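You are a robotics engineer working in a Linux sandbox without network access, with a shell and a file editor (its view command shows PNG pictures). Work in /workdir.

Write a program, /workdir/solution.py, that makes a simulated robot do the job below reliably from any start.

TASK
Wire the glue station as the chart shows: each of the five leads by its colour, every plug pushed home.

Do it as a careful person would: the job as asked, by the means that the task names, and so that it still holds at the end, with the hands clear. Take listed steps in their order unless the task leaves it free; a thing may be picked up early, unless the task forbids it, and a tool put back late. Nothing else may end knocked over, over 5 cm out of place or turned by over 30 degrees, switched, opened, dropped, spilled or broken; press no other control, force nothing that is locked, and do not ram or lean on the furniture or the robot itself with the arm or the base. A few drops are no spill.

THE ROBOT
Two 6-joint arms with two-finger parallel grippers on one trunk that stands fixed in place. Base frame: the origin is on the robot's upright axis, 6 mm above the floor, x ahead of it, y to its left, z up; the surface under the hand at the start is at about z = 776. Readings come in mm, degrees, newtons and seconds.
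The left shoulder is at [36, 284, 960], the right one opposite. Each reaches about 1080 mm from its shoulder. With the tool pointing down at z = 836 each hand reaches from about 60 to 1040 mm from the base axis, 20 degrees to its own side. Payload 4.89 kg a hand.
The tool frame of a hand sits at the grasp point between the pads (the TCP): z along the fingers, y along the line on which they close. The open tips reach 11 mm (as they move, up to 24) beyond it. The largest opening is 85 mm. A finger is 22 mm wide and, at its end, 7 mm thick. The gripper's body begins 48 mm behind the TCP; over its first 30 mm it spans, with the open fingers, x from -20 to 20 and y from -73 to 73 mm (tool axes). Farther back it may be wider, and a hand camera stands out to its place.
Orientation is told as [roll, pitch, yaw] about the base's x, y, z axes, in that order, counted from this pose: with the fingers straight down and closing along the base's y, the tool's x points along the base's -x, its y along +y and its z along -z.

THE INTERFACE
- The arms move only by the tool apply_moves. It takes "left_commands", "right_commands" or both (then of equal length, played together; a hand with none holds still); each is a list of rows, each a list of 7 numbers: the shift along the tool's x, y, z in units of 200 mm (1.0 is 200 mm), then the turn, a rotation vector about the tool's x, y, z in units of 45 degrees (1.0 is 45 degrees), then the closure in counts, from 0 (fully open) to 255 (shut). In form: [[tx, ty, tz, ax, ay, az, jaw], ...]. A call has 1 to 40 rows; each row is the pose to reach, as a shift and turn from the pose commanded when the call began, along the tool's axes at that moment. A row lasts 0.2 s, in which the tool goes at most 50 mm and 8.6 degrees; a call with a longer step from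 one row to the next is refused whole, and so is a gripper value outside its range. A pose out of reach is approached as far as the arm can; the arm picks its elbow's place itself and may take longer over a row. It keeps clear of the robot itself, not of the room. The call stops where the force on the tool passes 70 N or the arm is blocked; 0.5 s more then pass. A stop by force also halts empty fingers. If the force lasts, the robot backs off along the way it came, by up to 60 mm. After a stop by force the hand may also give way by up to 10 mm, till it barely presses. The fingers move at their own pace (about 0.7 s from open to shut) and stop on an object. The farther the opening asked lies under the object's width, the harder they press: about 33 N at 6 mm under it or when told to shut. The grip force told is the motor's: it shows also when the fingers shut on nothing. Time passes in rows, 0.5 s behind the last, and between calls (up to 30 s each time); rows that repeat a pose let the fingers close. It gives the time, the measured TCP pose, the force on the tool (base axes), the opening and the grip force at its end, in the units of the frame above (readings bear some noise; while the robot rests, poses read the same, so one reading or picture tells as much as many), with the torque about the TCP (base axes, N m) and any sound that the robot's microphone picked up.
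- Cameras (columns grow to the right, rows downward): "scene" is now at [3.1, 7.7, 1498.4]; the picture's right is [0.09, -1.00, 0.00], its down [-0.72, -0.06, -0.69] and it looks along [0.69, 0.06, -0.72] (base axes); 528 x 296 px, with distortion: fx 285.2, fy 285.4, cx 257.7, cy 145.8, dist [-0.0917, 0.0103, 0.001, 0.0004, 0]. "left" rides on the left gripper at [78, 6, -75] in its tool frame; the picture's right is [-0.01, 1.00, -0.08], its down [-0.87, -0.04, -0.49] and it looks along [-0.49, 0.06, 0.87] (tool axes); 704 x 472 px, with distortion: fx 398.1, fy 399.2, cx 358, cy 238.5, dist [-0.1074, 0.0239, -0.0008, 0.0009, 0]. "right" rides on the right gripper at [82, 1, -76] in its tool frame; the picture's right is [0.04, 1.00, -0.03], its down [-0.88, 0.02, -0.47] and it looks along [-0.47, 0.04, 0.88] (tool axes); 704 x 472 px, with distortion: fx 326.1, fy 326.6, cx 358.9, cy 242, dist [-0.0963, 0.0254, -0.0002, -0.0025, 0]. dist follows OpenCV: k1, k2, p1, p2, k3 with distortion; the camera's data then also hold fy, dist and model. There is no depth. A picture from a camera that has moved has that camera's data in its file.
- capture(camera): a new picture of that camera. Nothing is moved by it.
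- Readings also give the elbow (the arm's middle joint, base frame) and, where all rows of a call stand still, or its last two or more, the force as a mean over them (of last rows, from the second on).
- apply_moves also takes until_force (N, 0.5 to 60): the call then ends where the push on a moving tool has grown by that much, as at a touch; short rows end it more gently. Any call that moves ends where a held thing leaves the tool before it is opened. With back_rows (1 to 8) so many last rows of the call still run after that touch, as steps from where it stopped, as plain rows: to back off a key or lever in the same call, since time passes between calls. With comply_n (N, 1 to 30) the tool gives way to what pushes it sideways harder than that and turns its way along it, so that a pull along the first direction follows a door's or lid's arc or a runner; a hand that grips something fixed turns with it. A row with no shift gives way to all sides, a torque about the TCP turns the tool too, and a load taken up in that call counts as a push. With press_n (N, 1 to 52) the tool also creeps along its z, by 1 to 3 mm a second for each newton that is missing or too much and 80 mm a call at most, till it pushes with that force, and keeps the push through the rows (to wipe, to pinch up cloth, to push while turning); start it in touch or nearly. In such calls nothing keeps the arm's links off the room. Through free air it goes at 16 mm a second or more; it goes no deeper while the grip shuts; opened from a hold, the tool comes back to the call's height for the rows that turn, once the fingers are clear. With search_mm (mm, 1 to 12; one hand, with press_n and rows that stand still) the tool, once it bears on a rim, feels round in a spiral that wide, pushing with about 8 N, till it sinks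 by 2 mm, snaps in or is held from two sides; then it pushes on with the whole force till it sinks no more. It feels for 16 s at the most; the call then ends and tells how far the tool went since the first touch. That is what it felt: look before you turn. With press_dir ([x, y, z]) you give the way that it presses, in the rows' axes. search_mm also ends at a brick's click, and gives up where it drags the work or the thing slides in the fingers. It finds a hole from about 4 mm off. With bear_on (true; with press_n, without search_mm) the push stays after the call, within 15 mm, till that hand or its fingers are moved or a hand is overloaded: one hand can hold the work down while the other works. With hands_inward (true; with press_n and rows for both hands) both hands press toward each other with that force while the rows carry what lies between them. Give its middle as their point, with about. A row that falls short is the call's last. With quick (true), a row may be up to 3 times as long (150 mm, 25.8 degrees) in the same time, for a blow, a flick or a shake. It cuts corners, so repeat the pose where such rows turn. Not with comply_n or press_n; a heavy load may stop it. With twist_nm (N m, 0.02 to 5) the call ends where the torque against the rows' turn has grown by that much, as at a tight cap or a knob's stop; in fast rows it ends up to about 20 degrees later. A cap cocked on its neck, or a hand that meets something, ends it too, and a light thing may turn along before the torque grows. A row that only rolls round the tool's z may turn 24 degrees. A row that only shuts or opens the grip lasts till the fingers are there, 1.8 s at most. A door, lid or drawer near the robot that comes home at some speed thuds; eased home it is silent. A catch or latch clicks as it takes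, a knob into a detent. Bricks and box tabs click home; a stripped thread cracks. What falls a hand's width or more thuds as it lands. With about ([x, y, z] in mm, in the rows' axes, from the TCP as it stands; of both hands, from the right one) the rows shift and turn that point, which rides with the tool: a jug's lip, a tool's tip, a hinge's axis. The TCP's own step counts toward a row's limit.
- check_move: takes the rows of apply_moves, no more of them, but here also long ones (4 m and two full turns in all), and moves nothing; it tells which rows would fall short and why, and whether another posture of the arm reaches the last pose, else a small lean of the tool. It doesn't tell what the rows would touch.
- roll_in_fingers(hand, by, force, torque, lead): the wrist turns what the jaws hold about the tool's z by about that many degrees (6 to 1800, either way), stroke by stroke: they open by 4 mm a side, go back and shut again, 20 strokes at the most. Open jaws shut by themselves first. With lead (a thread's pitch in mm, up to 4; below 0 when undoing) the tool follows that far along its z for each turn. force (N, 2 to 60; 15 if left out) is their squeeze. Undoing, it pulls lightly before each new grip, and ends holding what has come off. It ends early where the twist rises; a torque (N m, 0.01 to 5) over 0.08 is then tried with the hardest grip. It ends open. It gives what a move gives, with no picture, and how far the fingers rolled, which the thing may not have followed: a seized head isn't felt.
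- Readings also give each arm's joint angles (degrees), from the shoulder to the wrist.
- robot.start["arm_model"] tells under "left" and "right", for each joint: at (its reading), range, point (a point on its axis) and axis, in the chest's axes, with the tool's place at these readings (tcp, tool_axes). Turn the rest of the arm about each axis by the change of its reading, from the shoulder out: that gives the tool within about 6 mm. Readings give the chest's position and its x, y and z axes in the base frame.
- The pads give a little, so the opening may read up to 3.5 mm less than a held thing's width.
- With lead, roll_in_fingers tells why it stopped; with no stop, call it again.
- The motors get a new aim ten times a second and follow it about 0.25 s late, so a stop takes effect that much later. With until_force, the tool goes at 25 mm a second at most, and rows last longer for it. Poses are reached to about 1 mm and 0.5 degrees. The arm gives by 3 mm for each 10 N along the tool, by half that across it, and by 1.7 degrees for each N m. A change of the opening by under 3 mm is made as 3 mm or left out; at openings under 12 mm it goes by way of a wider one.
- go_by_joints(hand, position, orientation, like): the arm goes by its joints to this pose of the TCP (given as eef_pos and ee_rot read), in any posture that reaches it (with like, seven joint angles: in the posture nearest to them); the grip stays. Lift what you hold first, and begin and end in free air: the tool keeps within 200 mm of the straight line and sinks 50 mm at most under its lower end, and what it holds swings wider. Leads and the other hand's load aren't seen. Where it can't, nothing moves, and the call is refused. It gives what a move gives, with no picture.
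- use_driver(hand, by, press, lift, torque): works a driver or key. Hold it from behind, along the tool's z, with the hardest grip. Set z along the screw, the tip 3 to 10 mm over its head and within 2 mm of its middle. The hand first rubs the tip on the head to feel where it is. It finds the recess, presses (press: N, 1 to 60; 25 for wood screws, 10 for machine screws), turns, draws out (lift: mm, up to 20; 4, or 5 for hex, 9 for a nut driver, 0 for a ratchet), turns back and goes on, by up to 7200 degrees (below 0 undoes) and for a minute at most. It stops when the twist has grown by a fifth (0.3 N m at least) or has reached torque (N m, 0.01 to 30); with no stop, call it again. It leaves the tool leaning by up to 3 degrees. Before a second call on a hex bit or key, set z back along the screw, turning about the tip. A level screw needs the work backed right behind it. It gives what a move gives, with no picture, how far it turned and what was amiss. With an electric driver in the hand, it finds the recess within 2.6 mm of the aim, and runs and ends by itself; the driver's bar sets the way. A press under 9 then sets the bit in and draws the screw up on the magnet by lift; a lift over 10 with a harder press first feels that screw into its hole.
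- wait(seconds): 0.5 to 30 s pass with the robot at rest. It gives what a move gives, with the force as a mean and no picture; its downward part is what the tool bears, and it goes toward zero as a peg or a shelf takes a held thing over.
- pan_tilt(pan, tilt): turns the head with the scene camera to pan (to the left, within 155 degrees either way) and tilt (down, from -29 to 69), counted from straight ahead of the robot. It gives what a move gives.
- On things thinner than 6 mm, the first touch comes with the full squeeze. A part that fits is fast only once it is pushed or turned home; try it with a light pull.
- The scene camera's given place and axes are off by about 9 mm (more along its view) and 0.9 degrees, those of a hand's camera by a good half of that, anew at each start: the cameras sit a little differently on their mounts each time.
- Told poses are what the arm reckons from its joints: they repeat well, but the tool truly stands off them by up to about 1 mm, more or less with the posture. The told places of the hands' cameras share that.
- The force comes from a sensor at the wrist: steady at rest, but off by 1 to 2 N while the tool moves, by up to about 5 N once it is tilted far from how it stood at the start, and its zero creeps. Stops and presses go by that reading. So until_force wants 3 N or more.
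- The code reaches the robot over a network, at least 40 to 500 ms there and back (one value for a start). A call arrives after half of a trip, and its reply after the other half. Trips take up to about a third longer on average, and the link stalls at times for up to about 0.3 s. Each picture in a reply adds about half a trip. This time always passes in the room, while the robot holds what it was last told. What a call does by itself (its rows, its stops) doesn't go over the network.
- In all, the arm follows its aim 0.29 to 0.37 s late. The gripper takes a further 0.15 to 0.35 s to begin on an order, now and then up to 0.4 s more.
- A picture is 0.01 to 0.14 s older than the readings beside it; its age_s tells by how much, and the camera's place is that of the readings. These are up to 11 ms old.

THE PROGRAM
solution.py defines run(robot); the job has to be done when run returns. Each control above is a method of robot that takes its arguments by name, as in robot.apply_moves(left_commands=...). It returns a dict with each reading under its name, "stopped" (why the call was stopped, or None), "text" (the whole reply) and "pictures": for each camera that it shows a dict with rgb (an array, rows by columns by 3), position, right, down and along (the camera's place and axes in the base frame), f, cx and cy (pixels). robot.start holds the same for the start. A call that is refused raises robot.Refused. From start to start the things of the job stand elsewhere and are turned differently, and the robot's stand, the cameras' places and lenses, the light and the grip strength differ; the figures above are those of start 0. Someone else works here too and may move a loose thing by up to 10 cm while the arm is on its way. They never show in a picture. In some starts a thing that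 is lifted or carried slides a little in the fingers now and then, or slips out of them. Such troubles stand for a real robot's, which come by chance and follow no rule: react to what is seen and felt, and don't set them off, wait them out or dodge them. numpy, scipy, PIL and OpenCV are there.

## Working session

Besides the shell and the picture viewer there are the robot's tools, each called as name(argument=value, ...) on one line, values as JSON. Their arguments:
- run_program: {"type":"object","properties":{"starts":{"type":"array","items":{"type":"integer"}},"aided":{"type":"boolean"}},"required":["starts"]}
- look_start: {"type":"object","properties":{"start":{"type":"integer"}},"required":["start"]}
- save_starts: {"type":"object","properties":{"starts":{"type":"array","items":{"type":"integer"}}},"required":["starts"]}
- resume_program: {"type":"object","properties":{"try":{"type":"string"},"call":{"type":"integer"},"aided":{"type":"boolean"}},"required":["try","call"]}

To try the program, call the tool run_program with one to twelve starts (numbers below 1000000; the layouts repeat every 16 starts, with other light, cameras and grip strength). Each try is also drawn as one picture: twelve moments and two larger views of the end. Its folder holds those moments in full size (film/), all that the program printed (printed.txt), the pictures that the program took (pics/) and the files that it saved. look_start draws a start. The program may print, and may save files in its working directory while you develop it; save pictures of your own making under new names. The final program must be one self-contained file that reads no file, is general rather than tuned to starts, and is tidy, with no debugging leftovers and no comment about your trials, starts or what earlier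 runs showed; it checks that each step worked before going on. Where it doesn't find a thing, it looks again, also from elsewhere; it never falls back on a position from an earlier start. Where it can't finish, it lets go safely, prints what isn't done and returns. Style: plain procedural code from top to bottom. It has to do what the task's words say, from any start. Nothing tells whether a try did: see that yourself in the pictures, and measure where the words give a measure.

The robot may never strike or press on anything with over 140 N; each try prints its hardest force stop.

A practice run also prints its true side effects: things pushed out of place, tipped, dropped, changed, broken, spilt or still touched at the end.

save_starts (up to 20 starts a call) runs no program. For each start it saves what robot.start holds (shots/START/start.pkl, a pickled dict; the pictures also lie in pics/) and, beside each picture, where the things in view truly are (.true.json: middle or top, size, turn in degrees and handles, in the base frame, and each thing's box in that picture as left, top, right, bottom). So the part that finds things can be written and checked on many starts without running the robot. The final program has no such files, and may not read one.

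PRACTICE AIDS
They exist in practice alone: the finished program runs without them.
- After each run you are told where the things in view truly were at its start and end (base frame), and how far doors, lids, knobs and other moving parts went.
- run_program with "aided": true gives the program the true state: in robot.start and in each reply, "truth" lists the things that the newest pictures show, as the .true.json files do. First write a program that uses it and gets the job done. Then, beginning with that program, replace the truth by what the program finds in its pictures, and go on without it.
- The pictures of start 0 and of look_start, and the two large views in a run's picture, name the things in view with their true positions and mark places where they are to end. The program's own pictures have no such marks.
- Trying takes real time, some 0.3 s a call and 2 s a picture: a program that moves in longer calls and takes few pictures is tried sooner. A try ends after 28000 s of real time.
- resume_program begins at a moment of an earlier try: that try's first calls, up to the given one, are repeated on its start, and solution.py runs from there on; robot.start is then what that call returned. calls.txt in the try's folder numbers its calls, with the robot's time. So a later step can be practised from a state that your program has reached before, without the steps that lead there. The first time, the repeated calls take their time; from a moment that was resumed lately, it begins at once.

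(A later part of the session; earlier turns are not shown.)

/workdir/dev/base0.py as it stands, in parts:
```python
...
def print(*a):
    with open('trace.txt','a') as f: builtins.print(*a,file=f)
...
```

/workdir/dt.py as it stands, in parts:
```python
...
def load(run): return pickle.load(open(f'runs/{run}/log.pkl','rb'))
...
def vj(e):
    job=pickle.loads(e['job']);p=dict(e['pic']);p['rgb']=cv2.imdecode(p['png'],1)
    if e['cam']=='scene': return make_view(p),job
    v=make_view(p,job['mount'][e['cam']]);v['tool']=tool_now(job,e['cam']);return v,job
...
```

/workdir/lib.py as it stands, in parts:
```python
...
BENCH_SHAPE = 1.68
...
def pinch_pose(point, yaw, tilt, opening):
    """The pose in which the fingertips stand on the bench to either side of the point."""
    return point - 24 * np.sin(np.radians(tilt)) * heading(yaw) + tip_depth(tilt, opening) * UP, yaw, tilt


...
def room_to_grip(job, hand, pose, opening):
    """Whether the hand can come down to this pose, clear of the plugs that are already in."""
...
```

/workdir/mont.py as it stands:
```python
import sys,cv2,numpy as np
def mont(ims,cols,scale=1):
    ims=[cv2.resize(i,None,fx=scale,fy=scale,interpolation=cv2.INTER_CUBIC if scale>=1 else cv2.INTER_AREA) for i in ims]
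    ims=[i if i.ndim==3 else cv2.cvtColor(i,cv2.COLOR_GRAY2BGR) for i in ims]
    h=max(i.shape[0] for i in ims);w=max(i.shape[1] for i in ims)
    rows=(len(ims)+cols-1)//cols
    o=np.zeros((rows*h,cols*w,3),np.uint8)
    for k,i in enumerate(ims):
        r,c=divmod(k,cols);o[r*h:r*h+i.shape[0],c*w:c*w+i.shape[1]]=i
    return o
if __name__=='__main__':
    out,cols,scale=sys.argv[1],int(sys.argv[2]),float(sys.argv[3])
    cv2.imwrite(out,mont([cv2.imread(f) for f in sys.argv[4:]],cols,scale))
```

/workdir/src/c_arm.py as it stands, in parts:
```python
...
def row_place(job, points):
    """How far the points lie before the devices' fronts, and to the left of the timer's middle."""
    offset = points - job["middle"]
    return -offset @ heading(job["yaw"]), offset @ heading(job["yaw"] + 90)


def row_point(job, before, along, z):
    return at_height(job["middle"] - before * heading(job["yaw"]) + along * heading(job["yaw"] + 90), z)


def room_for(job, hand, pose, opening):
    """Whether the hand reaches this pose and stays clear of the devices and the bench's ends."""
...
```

View /workdir/v/a.png

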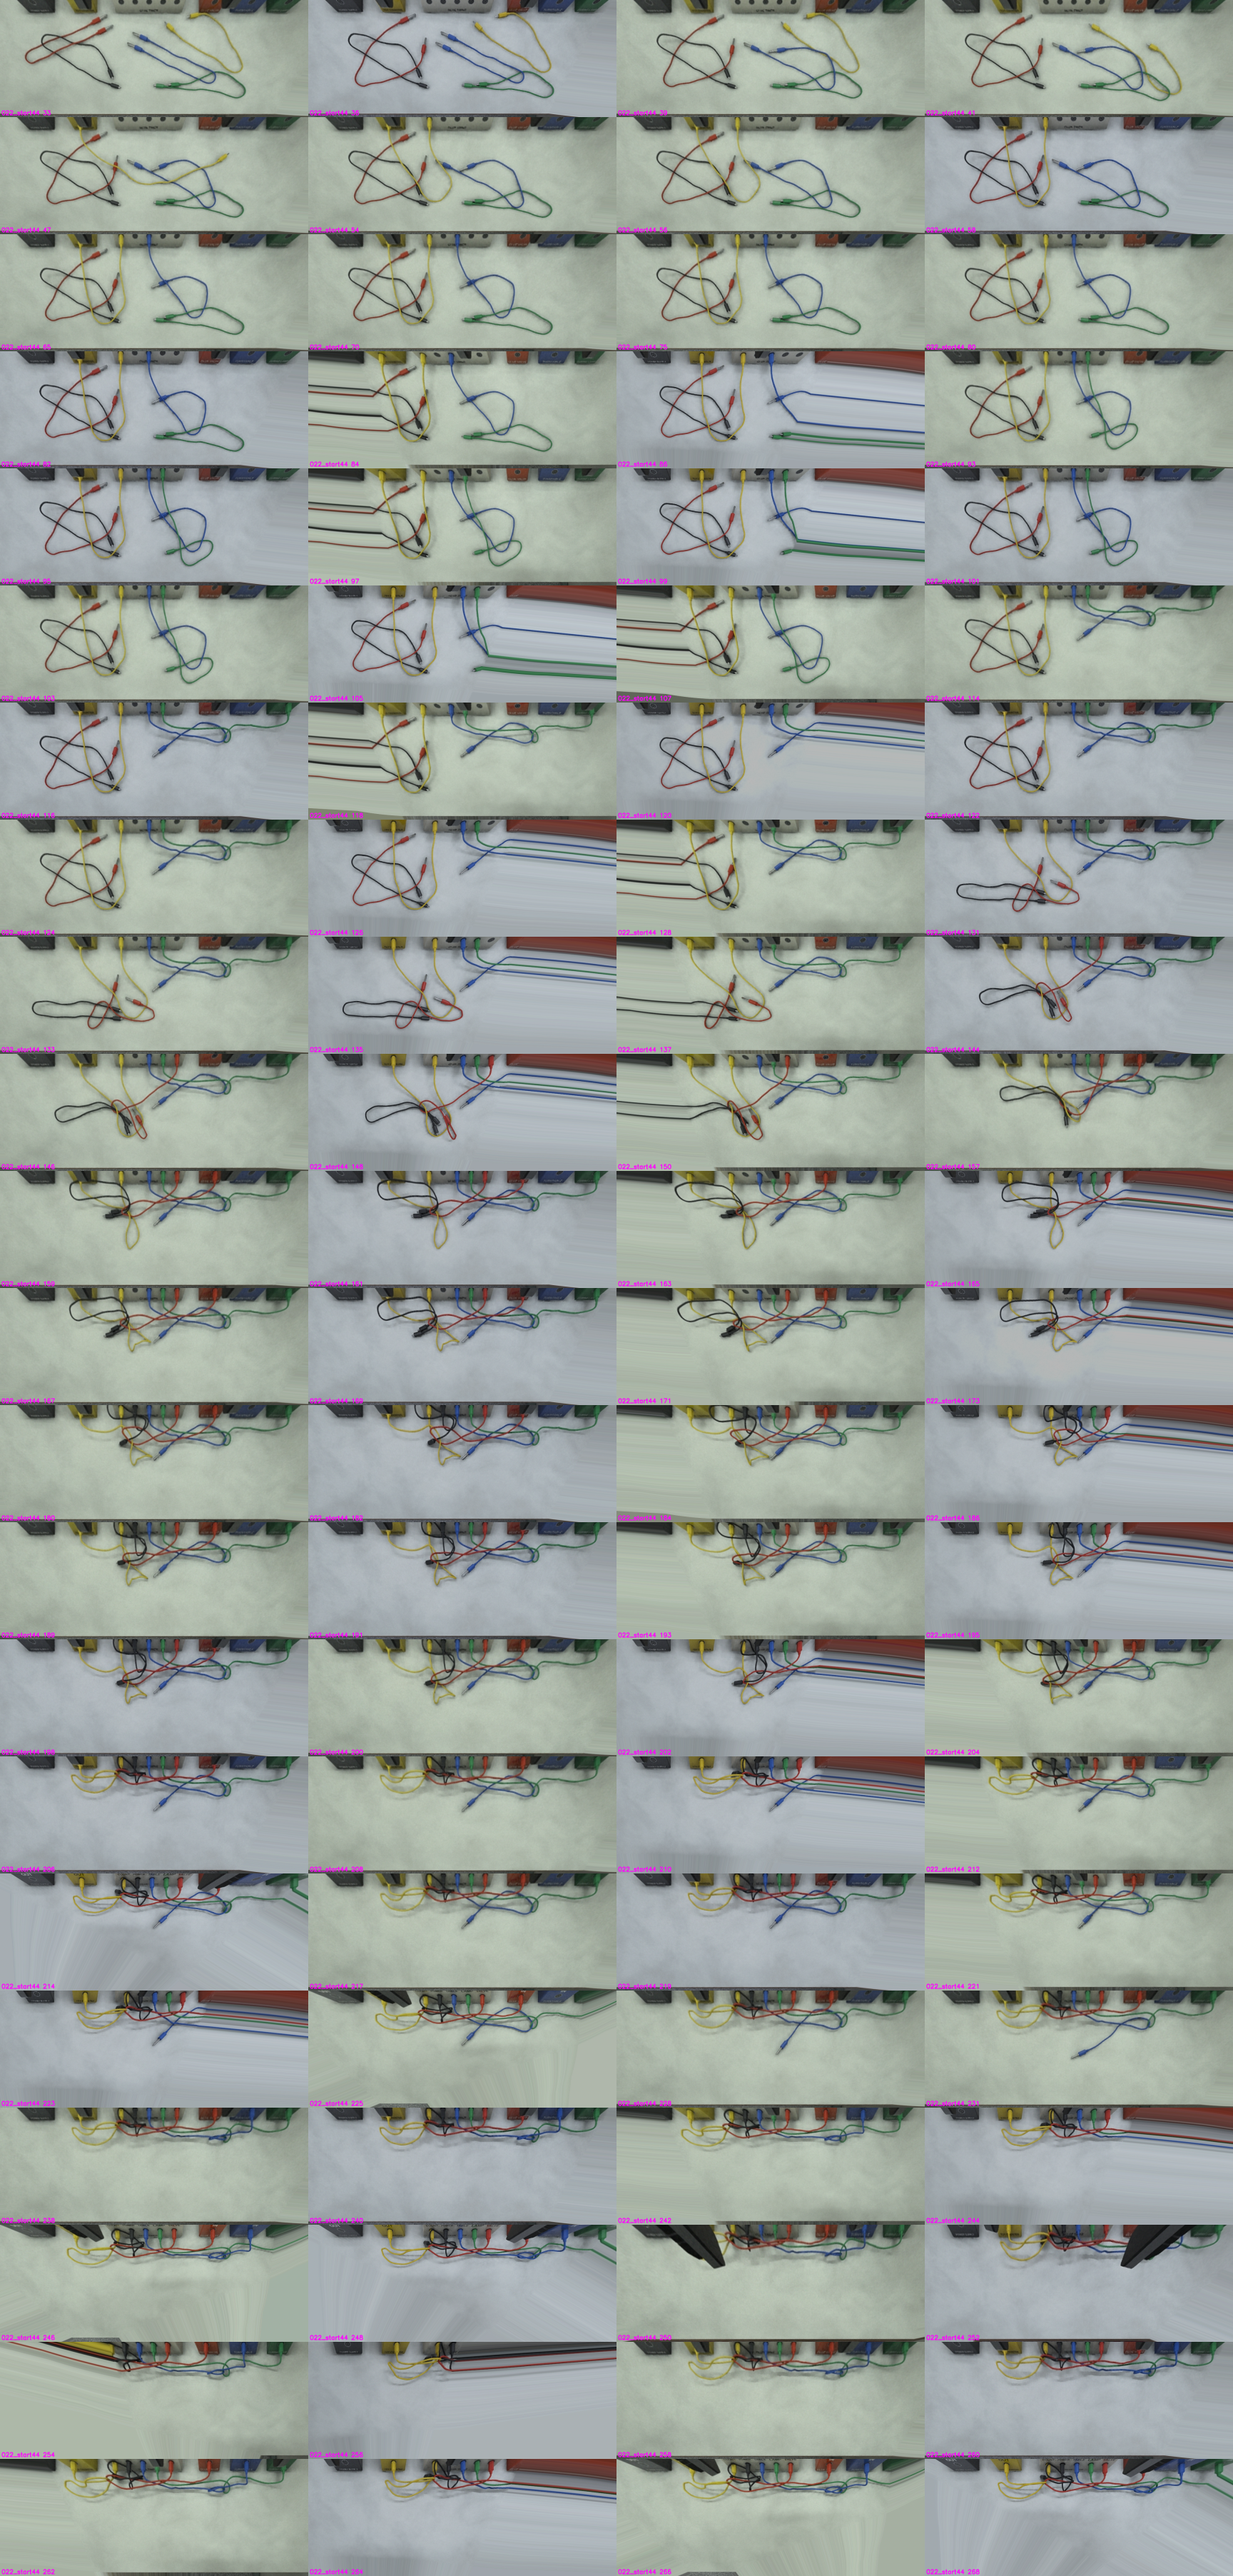

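```bash
cd /workdir && cat ov.py && cat dt.py && cat gv.py
```

```text
import sys
from dt import *
# ov.py cols scale RUN idx|all... : rectified overviews
cols,scale=int(sys.argv[1]),float(sys.argv[2]);ims=[]
for a in sys.argv[3:]:
    if '_' in a: L=load(a);r=a;O=[i for i,e in enumerate(L) if e['tag']=='overview' and not (i+1<len(L) and L[i+1]['tag']=='overview' and L[i+1]['cam']==e['cam'] and L[i+1]['call']==e['call']+2)];continue
    idx=O[2:] if a=='all' else [O[2]] if a=='first' else [O[-1]] if a=='last' else [i for i in O if int(a.split(':')[0])<=i<=int(a.split(':')[1])] if ':' in a else [int(a)]
    for i in idx:
        v,job=vj(L[i]);h=L[i]['cam']
        b,al=np.mgrid[-40:370,520:-560:-1]
        P=row_point(job,0,0,job['table'][h]+6)-b[...,None]*heading(job['yaw'])+al[...,None]*heading(job['yaw']+90)
        im=sample(v['rgb'],project(v,P));im=np.clip(im*170/np.median(im),0,255)
        ims.append(lab(im[:,:,::-1].astype(np.uint8),f'{r} {i}',False))
cv2.imwrite('v/a.png',mont(ims,cols,scale))
import sys,pickle,cv2,numpy as np,glob
from mont import mont
from lib import *
np.set_printoptions(precision=1,suppress=True,linewidth=200)
def load(run): return pickle.load(open(f'runs/{run}/log.pkl','rb'))
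def endjob(run): return pickle.load(open(f'runs/{run}/job.pkl','rb'))
def vj(e):
    job=pickle.loads(e['job']);p=dict(e['pic']);p['rgb']=cv2.imdecode(p['png'],1)
    if e['cam']=='scene': return make_view(p),job
    v=make_view(p,job['mount'][e['cam']]);v['tool']=tool_now(job,e['cam']);return v,job
def bgr(v): return np.ascontiguousarray(v['rgb'][:,:,::-1].astype(np.uint8))
def lab(im,t,flip=True):
    im=np.ascontiguousarray(im[::-1,::-1] if flip else im);cv2.putText(im,str(t),(5,im.shape[0]-8),0,0.7,(255,0,255),2);return im
if __name__=='__main__':
    cols,scale=int(sys.argv[1]),float(sys.argv[2]);ims=[]
    for a in sys.argv[3:]:
        if '_' in a: L=load(a);continue
        e=L[int(a)];ims.append(lab(bgr(vj(e)[0]),f"{a} {e['cam']} {e['tag']}",e['cam']!='scene'))
    cv2.imwrite('v/a.png',mont(ims,cols,scale))
# gv.py RUN idx.. : top view round the grip that followed inspect picture idx
from dt import *
import re
ims=[]
for a in sys.argv[1:]:
    if '_' in a: L=load(a);T=open(f'runs/{a}/trace.txt').read();continue
    e=L[int(a)];v,job=vj(e);t=T[T.index(f' pic {a} '):];t=t[:t.index('work_on')]
    G=re.findall(r'choose_grip.*kind:(\w+), point:\[(.*?)\], yaw:(\S+), tilt:(\S+), opening:(\S+),',t)
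    if G: k,p,yaw,tilt,op=G[-1];p=np.array([float(x) for x in p.split()])+6.3*UP;yaw=float(yaw);op=float(op)
    else: p=np.array([float(x) for x in re.findall(r'PLUG \w+ \[(.*?)\]',T[:T.index(f' pic {a} ')])[-1].split()]);k='-'
    R=75;u,w=np.mgrid[R:-R:400j,R:-R:400j];A=np.array([heading(job['yaw']),heading(job['yaw']+90)])
    im=np.ascontiguousarray(sample(v['rgb'],project(v,p+u[...,None]*A[0]+w[...,None]*A[1]))[:,:,::-1].astype(np.uint8))
    px=lambda q:tuple(int(x) for x in ((R-(A@(q-p)))*400/(2*R))[::-1])
    if G:
      for s in (1,-1): cv2.polylines(im,[np.int32([px(p+x*heading(yaw)+s*(op/2+y)*heading(yaw+90)) for x,y in((-11,0),(11,0),(11,7),(-11,7))])],True,(255,255,0),1)
    ims.append(lab(im,f"{a} {k} b{row_place(job,p)[0]:.0f}",False))
cv2.imwrite('v/a.png',mont(ims,4,1))
```

```bash
cd /workdir && python ov.py 3 0.5 022_start33 33 39 84 86 88 91 105 107 109 112 115 last 022_start40 33 39 83 85 92 95 101 103 105 107 109 last
```

```text
(no output)
```

View /workdir/v/a.png

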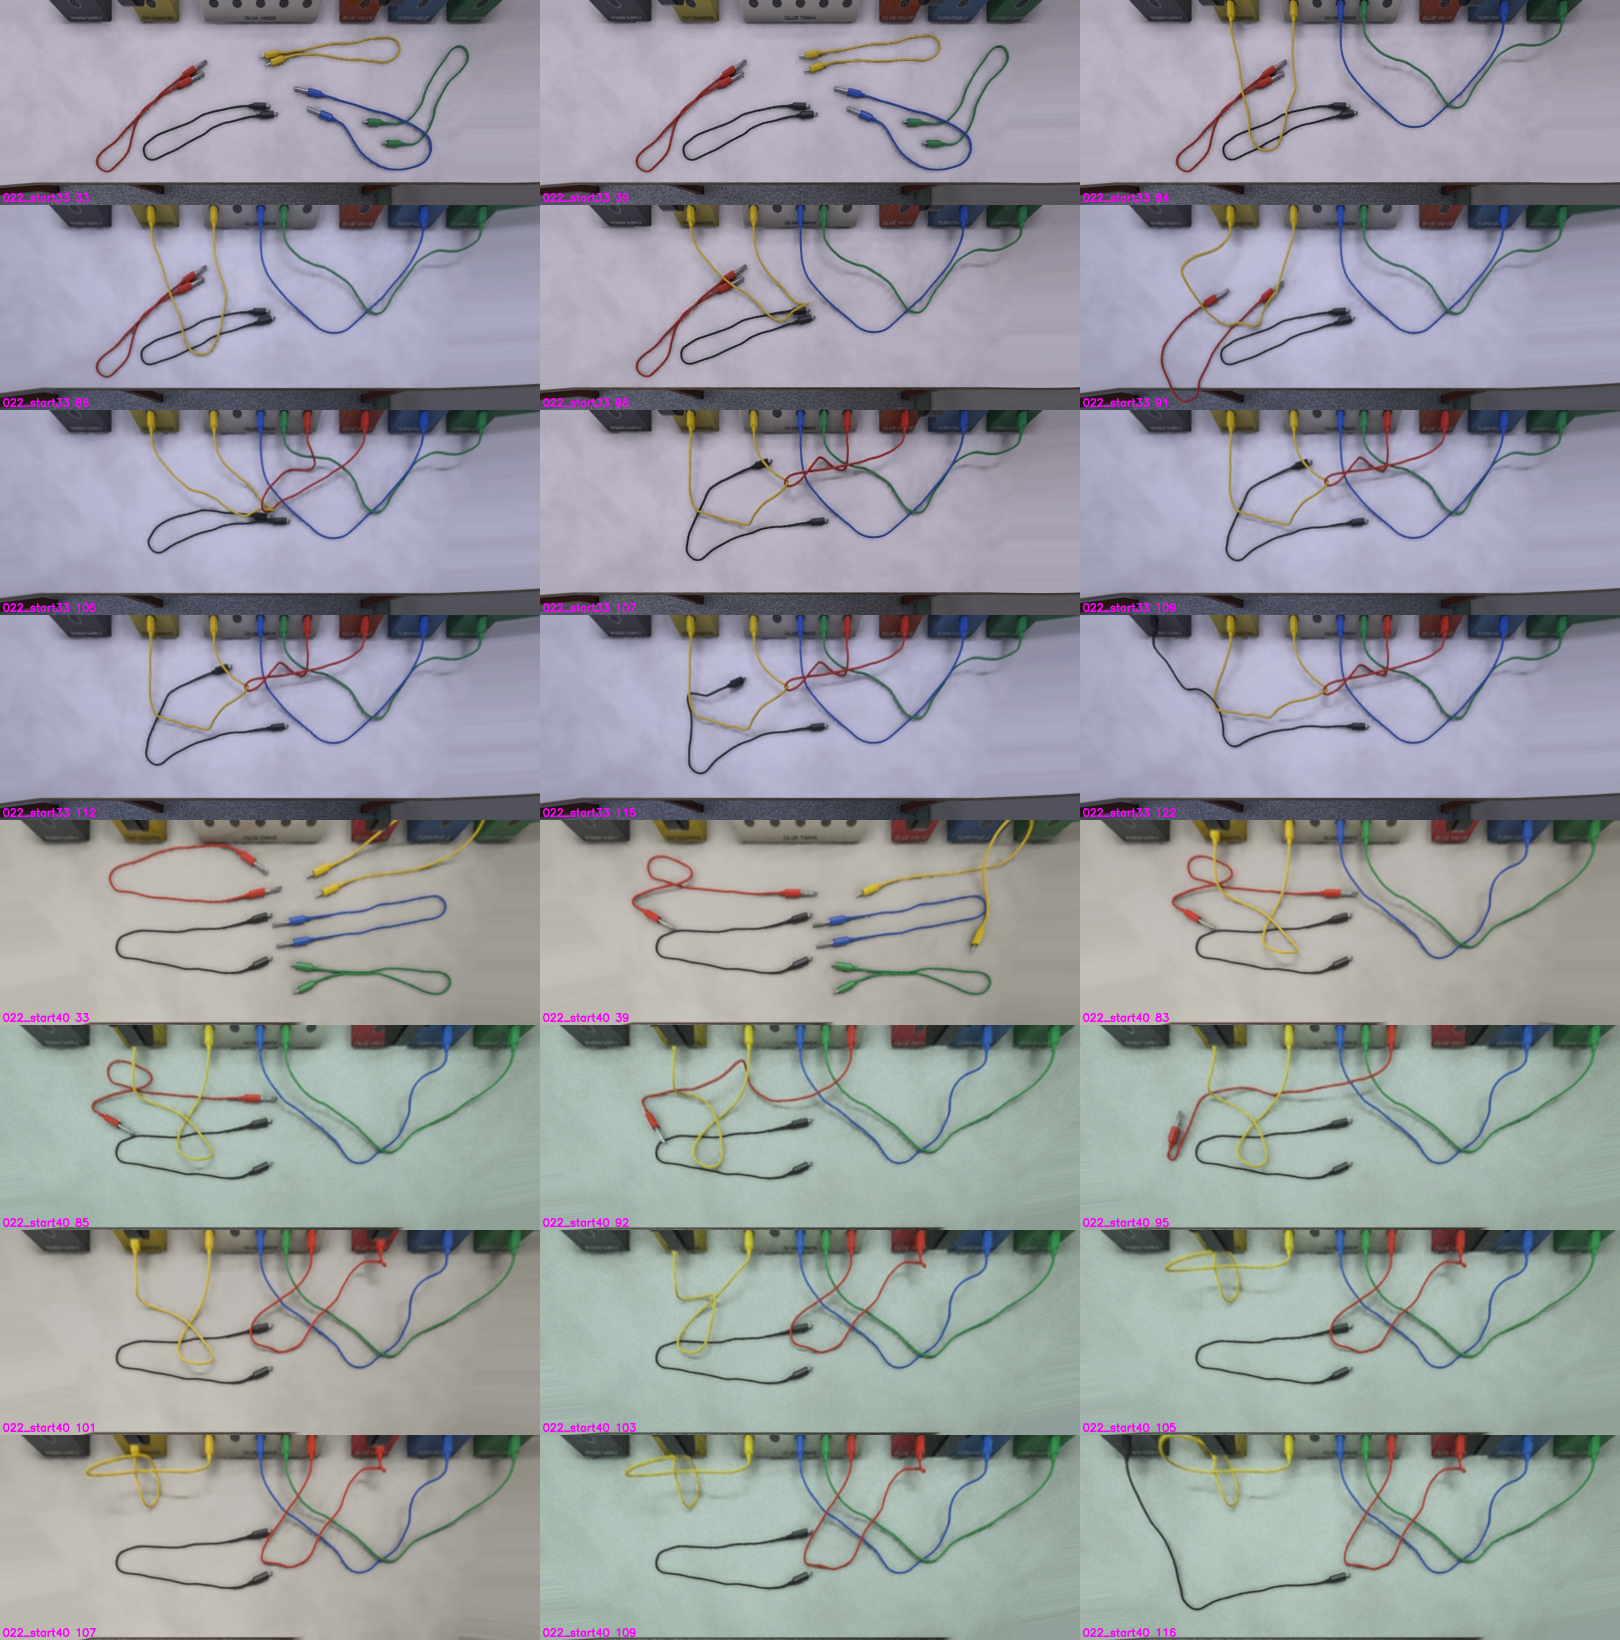

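```bash
cd /workdir
python gv.py 022_start44 66 71 76 55 100 121 129 174 022_start33 34 37 40 110 && grep -A22 "pic 68 " runs/022_start44/trace.txt | cut -c1-190 | head -30
```

```text
  #241 pic 68 right measure_lie
measure_lie (right, {..}, {colour:blue, middle:[710.3 -70.4 765.7], yaw:101.28, score:1.33, pitch:7.36, raised:0.00, hanging:False, stretch:slice(2, None, 2)}) -> None
choose_grip (right) -> {cost:4.85, kind:work, point:[710.5 -71.5 759.4], yaw:101.28, tilt:22.64, opening:19.00, back:0, flip:0, draw:0.00}
  #242 t=533/715 travel right n=8 [712.7, -80.4, 810.1] [0.1, -22.5, 101.3] F [1.4, 0.0, 0.1] op 19.2 g0  
  #243 t=536/720 reach_down right n=12 [712.9, -80.6, 795.9] [0.1, -22.5, 101.3] F [1.2, 0.3, 1.0] op 19.2 g0  stopped in row 9 (right hand): the force on the tool changed by as much as 
  #244 t=537/722 reach_down right n=1 [712.0, -80.5, 807.7] [0.1, -22.5, 101.3] F [1.5, -0.2, -0.2] op 19.2 g0  
  #245 t=538/723 nudge right n=3 [712.1, -80.5, 807.8] [0.1, -22.5, 101.3] F [1.2, 0.2, -0.4] op 6.0 g0  
  #246 t=540/727 reach_down right n=9 [712.5, -80.3, 799.3] [0.1, -22.5, 101.3] F [1.3, 0.0, 0.6] op 6.0 g0  stopped in row 6 (right hand): the force on the tool changed by as much as 
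  #247 t=542/729 nudge right n=2 [712.6, -80.4, 798.8] [-0.6, -22.9, 101.6] F [0.5, 0.1, 5.3] op 6.0 g0  
  #248 t=543/732 nudge right n=3 [713.1, -80.2, 798.3] [-0.3, -23.0, 101.6] F [1.2, 1.0, 7.1] op 10.0 g0  
  #249 t=544/736 nudge right n=3 [713.4, -79.7, 797.8] [-0.5, -22.8, 101.7] F [2.6, 1.1, 8.5] op 12.8 g0  
  #250 t=546/739 nudge right n=3 [713.7, -80.1, 796.5] [-0.6, -23.0, 101.8] F [4.2, 2.4, 8.4] op 16.4 g1  
  #251 t=547/742 nudge right n=3 [711.8, -80.5, 790.8] [0.5, -22.6, 100.9] F [0.8, 0.0, 2.0] op 38.0 g0  
  #252 t=548/745 reach_down right n=1 [711.7, -80.7, 805.2] [0.5, -22.6, 100.9] F [0.9, 0.2, -0.4] op 38.4 g0  
  #253 t=549/746 nudge right n=3 [711.7, -80.6, 805.4] [0.0, -22.6, 101.1] F [1.0, 0.3, -0.9] op 19.2 g0  
  #254 t=552/751 reach_down right n=11 [712.1, -80.4, 795.6] [0.0, -22.6, 101.1] F [1.3, 0.5, 1.1] op 19.6 g0  stopped in row 7 (right hand): the force on the tool changed by as much as 
  #255 t=553/754 nudge right n=2 [712.5, -80.5, 794.5] [-0.2, -22.6, 101.1] F [1.1, 0.4, 4.3] op 19.2 g0  
  #256 t=554/758 nudge right n=3 [711.7, -80.7, 792.1] [0.0, -22.6, 101.1] F [1.6, 0.3, 1.2] op 38.0 g0  
  #257 t=555/760 reach_down right n=1 [712.0, -80.8, 806.7] [0.0, -22.6, 101.6] F [1.1, 0.2, -0.6] op 38.4 g0  
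  #258 t=557/762 nudge right n=3 [712.2, -80.7, 806.9] [0.0, -22.6, 101.6] F [1.4, 0.2, -0.4] op 19.2 g0  
  #259 t=560/765 reach_down right n=11 [712.7, -80.4, 795.0] [0.0, -22.6, 101.6] F [1.2, 0.2, 1.1] op 19.2 g0  stopped in row 8 (right hand): the force on the tool changed by as much as 
  #260 t=561/768 reach_down right n=1 [711.6, -80.9, 807.0] [0.0, -22.6, 101.1] F [0.8, 0.4, -0.5] op 19.2 g0  
  #261 t=562/769 nudge right n=3 [711.6, -80.8, 807.1] [0.0, -22.6, 101.1] F [1.1, 0.6, -0.3] op 6.8 g0  
```

View /workdir/v/a.png

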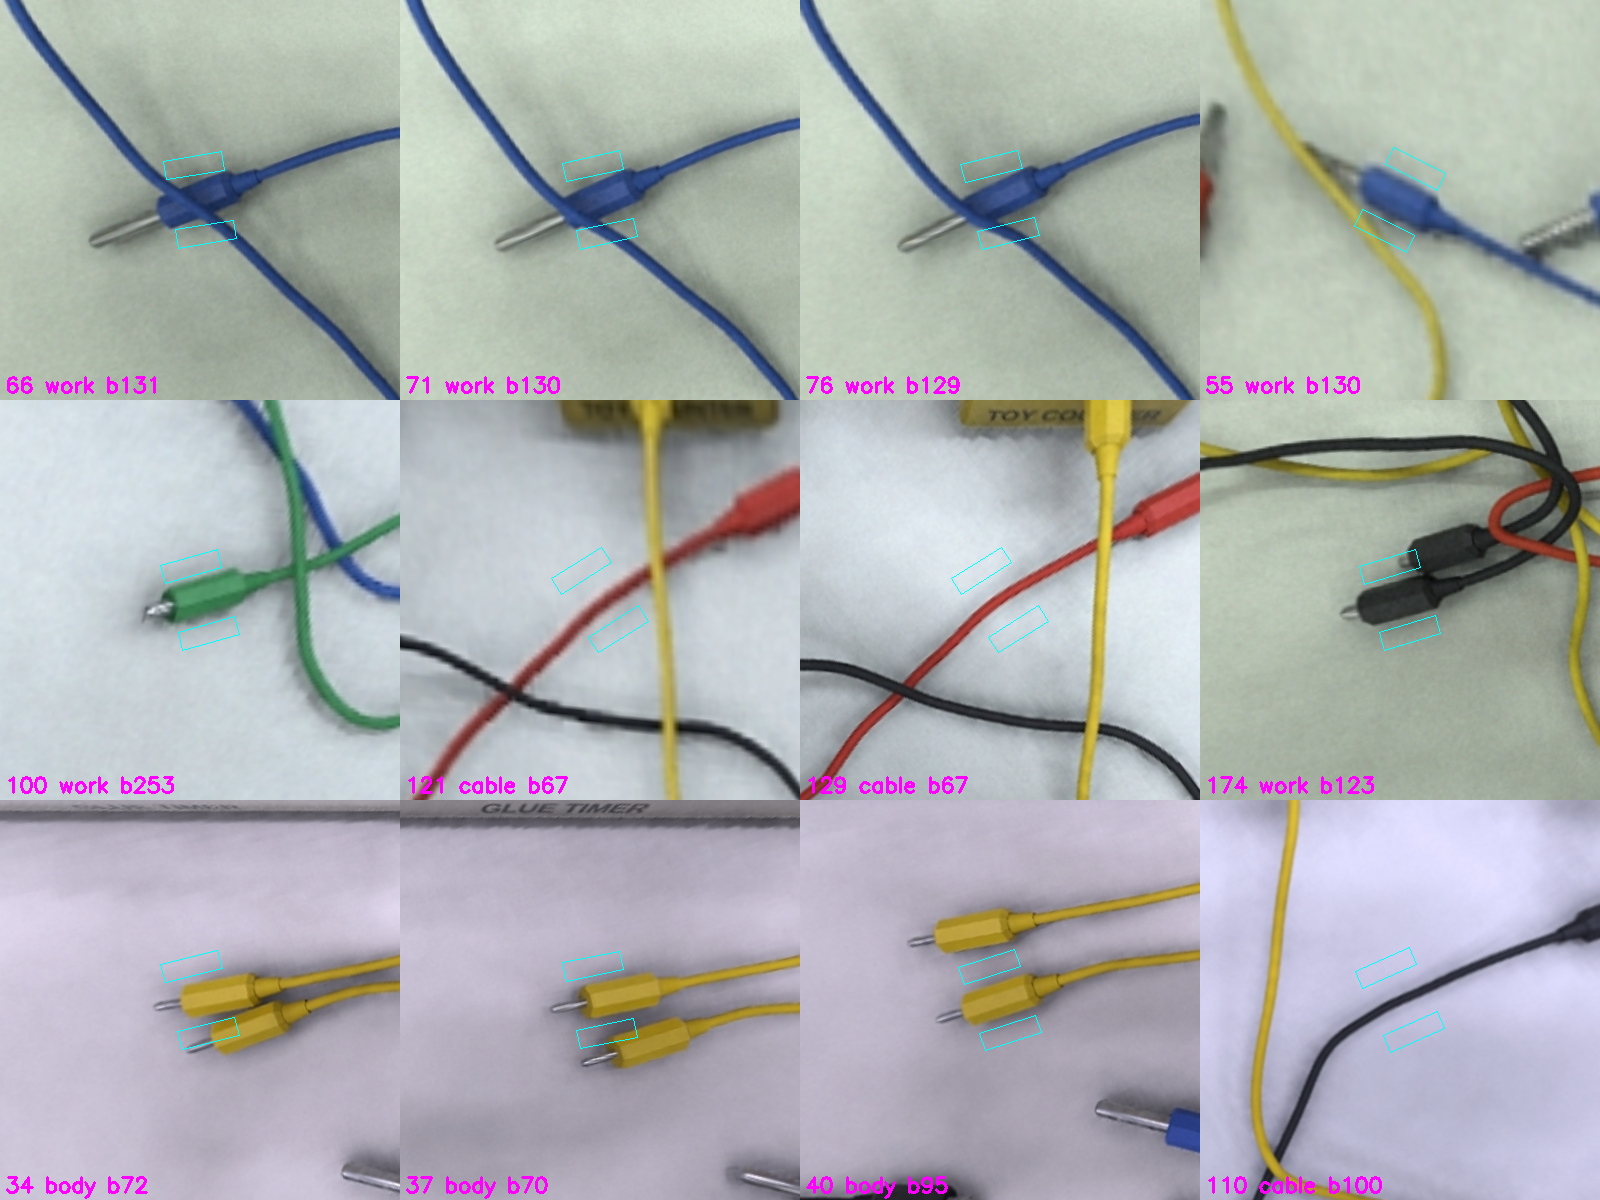

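```bash
cd /workdir && ls runs | tr '\n' ' ' | fold -w 4000 | head -3 && sed 's/-40:370,520:-560:-1/-60:400,700:-620:-1/' ov.py > ov2.py && python ov2.py 3 0.42 $(for r in 013_start0 018_start17 018_start18 018_start19 018_start20 018_start21 018_start22 018_start23 018_start24 013_start9 018_start26 013_start11 018_start28 018_start29 018_start30 013_start15; do [ -d runs/$r ] && echo $r first; done)
```

```text
002_start0 003_start0 003_start10 003_start2 003_start3 003_start4 003_start5 004_start0 005_start0 006_start0 007_start0 007_start10 007_start2 008_start1 008_start10 008_start11 008_start14 008_start15 008_start2 008_start3 008_start4 008_start5 008_start6 008_start8 008_start9 009_start0 009_start3 009_start5 009_start9 010_start5 011_start0 012_start5 013_start0 013_start1 013_start11 013_start15 013_start2 013_start3 013_start5 014_start2 015_start3 016_start2 017_start2 018_start17 018_start18 018_start19 018_start20 018_start21 018_start22 018_start23 018_start24 018_start26 018_start28 018_start29 018_start30 019_start17 020_start17 021_start32 021_start33 021_start34 021_start35 021_start36 021_start40 021_start41 021_start42 021_start43 021_start44 021_start45 021_start47 022_start33 022_start40 022_start44 
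```

View /workdir/v/a.png

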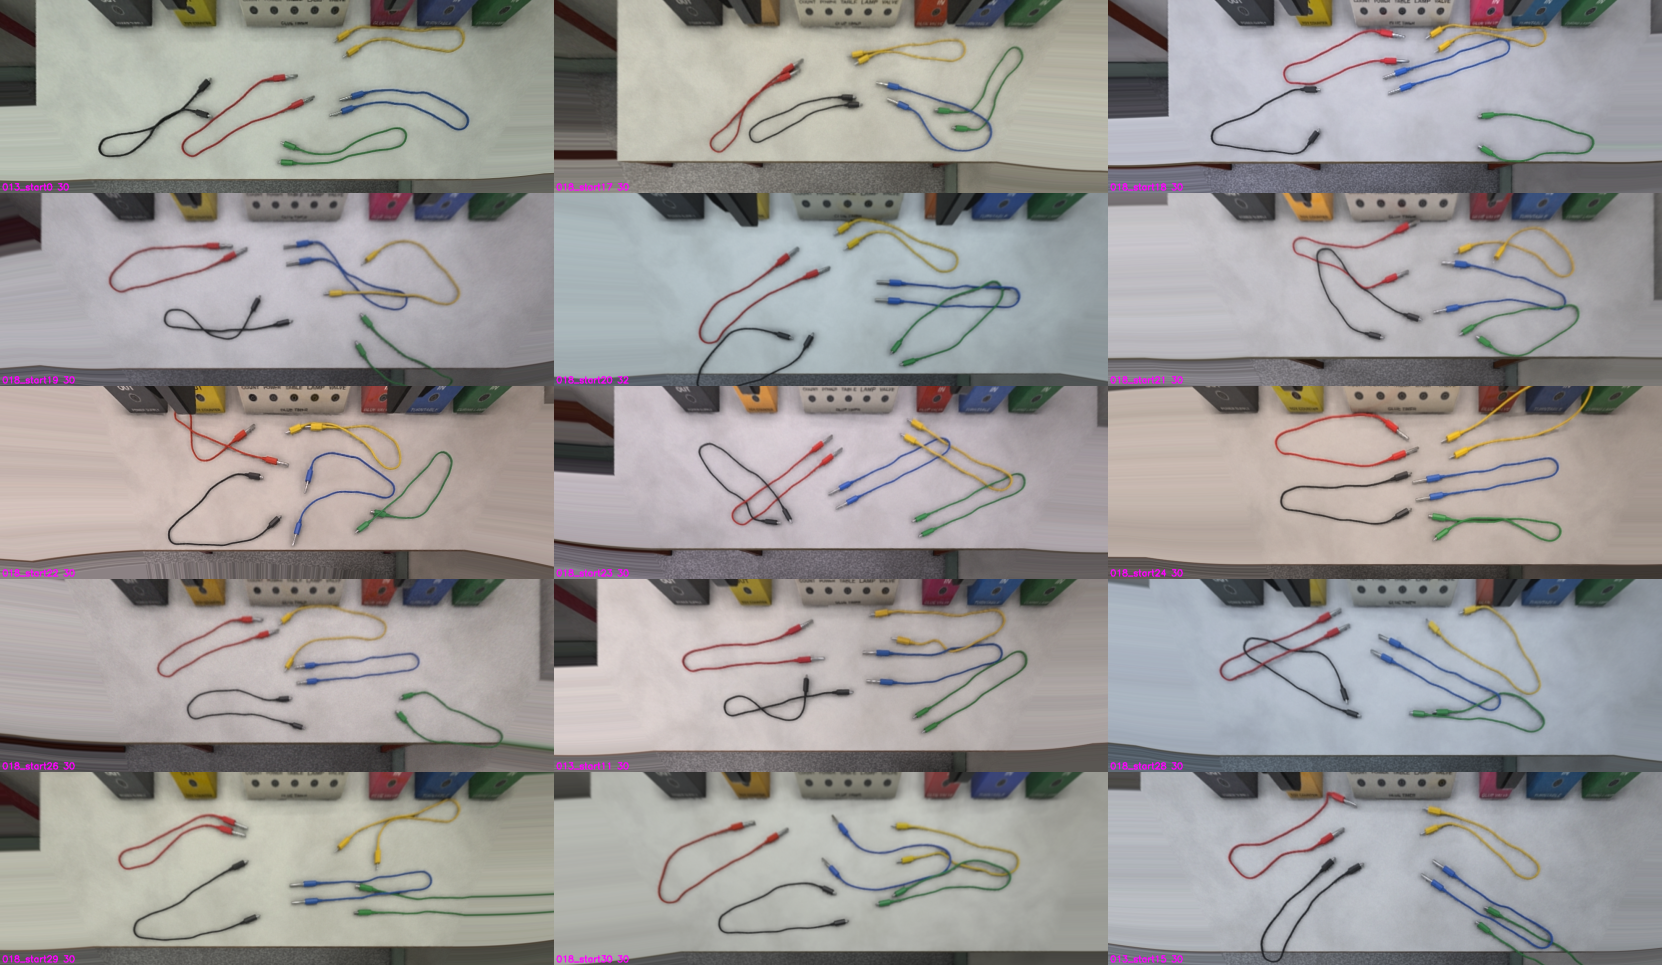

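```bash
cd /workdir && grep -A12 "pic 110 " runs/022_start33/trace.txt | cut -c1-170; cat > /tmp/t.py <<'E'
from dt import *
for r in ['022_start33','022_start40','022_start44','018_start18','018_start29']:
    job=vj(load(r)[32])[1]
    psu=row_place(job,job['sockets']['left']['power supply'])[1]
    print(r,job['middle'],round(job['yaw'],1),job['edge'],round(psu),round(BENCH_SHAPE*job['edge']))
    for b in (100,200,280):
        print(' b',b,''.join('+' if room_to_grip(job,'left',pinch_pose(row_point(job,b,psu+110,job['table']['left']),job['yaw']+y,30,21),21) else '.' for y in range(-180,181,15)),
          ' high',''.join('+' if room_for(job,'left',(row_point(job,b,psu+140,job['table']['left']+400),job['yaw']+y,30),13) else '.' for y in range(-180,181,15)),
          ' at-200',''.join('+' if room_to_grip(job,'left',pinch_pose(row_point(job,b,-200,job['table']['left']),job['yaw']+y,30,21),21) else '.' for y in range(-180,181,15)),
          ' high',''.join('+' if room_for(job,'left',(row_point(job,b,-100,job['table']['left']+380),job['yaw']+y,30),13) else '.' for y in range(-180,181,15)))
E
PYTHONPATH=. python /tmp/t.py
```

```text
  #544 pic 110 left inspect_plug
inspect_plug (left) -> ({..}, {colour:black, middle:[769.6  82.7 703. ], yaw:-67.95, score:1.39, pitch:0.00, raised:0.00, hanging:False, stretch:slice(2, None, 2)})
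choose_grip (left) -> {cost:29.00, kind:cable, point:[733.2 162.8 696.7], yaw:-62.95, tilt:0, opening:19.00, back:88, flip:0, draw:0.00}
  #545 t=1213/1710 travel left n=6 [732.6, 162.6, 745.0] [-0.1, 0.1, -63.1] F [-0.4, 0.6, 0.1] op 19.2 g0  
  #546 t=1216/1712 reach_down left n=12 [733.6, 163.0, 721.2] [-0.1, 0.1, -63.1] F [-0.2, 0.6, 0.6] op 19.2 g0  stopped in row 12 (left hand): the force on the tool chang
reach_down (left) -> 0.14
  #547 t=1217/1713 nudge left n=1 [733.6, 162.9, 722.1] [-0.1, 0.1, -63.1] F [-0.2, 0.7, -0.7] op 19.2 g0  
  #548 t=1219/1717 nudge left n=3 [733.5, 162.9, 722.2] [0.4, -0.1, -63.1] F [0.0, 0.8, -0.7] op 3.2 g3  
  #549 t=1221/1719 nudge left n=3 [733.6, 162.9, 722.2] [-0.1, 0.1, -63.1] F [-0.3, 0.6, -0.2] op 21.1 g0  
  #550 t=1224/1721 nudge left n=4 [733.5, 163.3, 786.7] [-0.1, 0.1, -63.1] F [-0.2, 0.0, -0.8] op 21.1 g0  
  #551 t=1227/1723 nudge left n=3 [733.6, 163.3, 786.8] [-0.1, 0.1, -63.1] F [-0.4, -0.1, -0.8] op 85.3 g0  
take (left) -> None
work_on (left, power supply) -> NoneTraceback (most recent call last):
  File "/tmp/t.py", line 1, in <module>
    from dt import *
  File "/workdir/dt.py", line 1, in <module>
    import sys,pickle,cv2,numpy as np,glob
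ModuleNotFoundError: No module named 'cv2'
```

```bash
cd /workdir && cp /tmp/t.py t_tmp.py && python t_tmp.py; cat runs/01[3-9]*/trace.txt runs/02*/trace.txt | grep -oE " op [0-5]\.[0-9] g[0-9]+" | sort | uniq -c | awk '{printf "%s:%s/%s ", $1,$3,$4}'
```

```text
022_start33 [842.   11.3 737.2] 3.3 323.0 343 543
 b 100 ...........+++++++++.....  high ...........+++++++++++++.  at-200 .....++++++++++..........  high ....+++++++++++..........
 b 200 ..........++++++++++++++.  high ..........+++++++++++++++  at-200 ..++++++++++++++.........  high ..+++++++++++++++........
 b 280 ..........+..+++++++++++.  high ..........+++++++++++++++  at-200 .++++++++++++++++........  high +++++++++++++++++++......
022_start40 [818.1 -28.  834.9] 3.1 363.0 391 610
 b 100 ..........++++++++++.....  high ..........+++++++++++++..  at-200 .....+++++++++...........  high ......++++++++...........
 b 200 .........+++++++++++++++.  high .........++++++++++++++++  at-200 ...+++++++++++++.........  high ....+++++++++++..........
 b 280 .........++...++++++++++.  high .........++++++++++++++++  at-200 .+++++++++++++++.........  high ..++++++++++++++.........
022_start44 [840.2 -18.7 800.2] 1.7 357.0 377 600
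 b 100 ..........++++++++++.....  high ..........+++++++++++++..  at-200 .....++++++++++..........  high ......++++++++...........
 b 200 .........+++++++++++++++.  high .........++++++++++++++++  at-200 ...+++++++++++++.........  high ...+++++++++++++.........
 b 280 .........++++++++++++++++  high .........++++++++++++++++  at-200 .++++++++++++++++........  high ..+++++++++++++++........
018_start18 [ 789.6 -166.2  742.4] -6.1 323.0 348 543
 b 100 ...........+++++++++.....  high ............+++++++++++..  at-200 ......+++++++............  high ......++++++++...........
 b 200 ...........+++++++++++++.  high ...........+++++++++++++.  at-200 ...++++++++++++..........  high ....+++++++++++..........
 b 280 ..........++++++++++++++.  high ...........+++++++++++++.  at-200 ..++++++++++++++.........  high ..+++++++++++++++........
018_start29 [868.9   2.  806.3] -2.8 353.0 381 593
 b 100 ..........++++++++++.....  high ..........+++++++++++....  at-200 .....++++++++++..........  high ......+++++++++..........
 b 200 ..........+++++++++++++++  high ..........+++++++++++++++  at-200 ...++++++++++++++........  high ....+++++++++++++........
 b 280 ..........+++++++++++++++  high ..........+++++++++++++++  at-200 .+++++++++++++++++.......  high ..++++++++++++++++.......
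1:0.0/g11 1:0.0/g2 1:0.0/g4 1:2.0/g0 1:2.1/g2 2:2.1/g50 1:2.3/g0 1:2.3/g7 2:2.3/g8 3:2.7/g14 1:2.7/g6 2:2.7/g7 14:2.7/g93 2:2.7/g94 1:2.8/g2 1:2.8/g24 2:2.9/g4 2:3.0/g14 1:3.0/g15 3:3.0/g17 1:3.0/g93 1:3.1/g10 1:3.2/g3 1:3.2/g4 2:3.2/g5 2:3.2/g6 2:3.2/g7 1:3.2/g8 3:3.3/g5 4:3.3/g8 2:3.3/g9 1:3.5/g4 4:3.5/g5 1:3.5/g7 6:3.6/g10 2:3.6/g11 3:3.6/g12 8:3.6/g4 7:3.6/g5 4:3.6/g6 2:3.6/g7 7:3.7/g10 2:3.7/g8 4:3.7/g9 1:4.0/g3 4:4.0/g4 10:4.0/g5 1:4.0/g6 1:4.1/g21 1:4.3/g1 1:4.8/g0 1:4.8/g7 10:5.2/g0 3:5.2/g1 2:5.2/g62 2:5.2/g63 10:5.4/g20 1:5.4/g21 1:5.5/g0 6:5.5/g47 3:5.5/g48 5:5.6/g0 1:5.7/g4 1:5.7/g62 11:5.7/g63 
```

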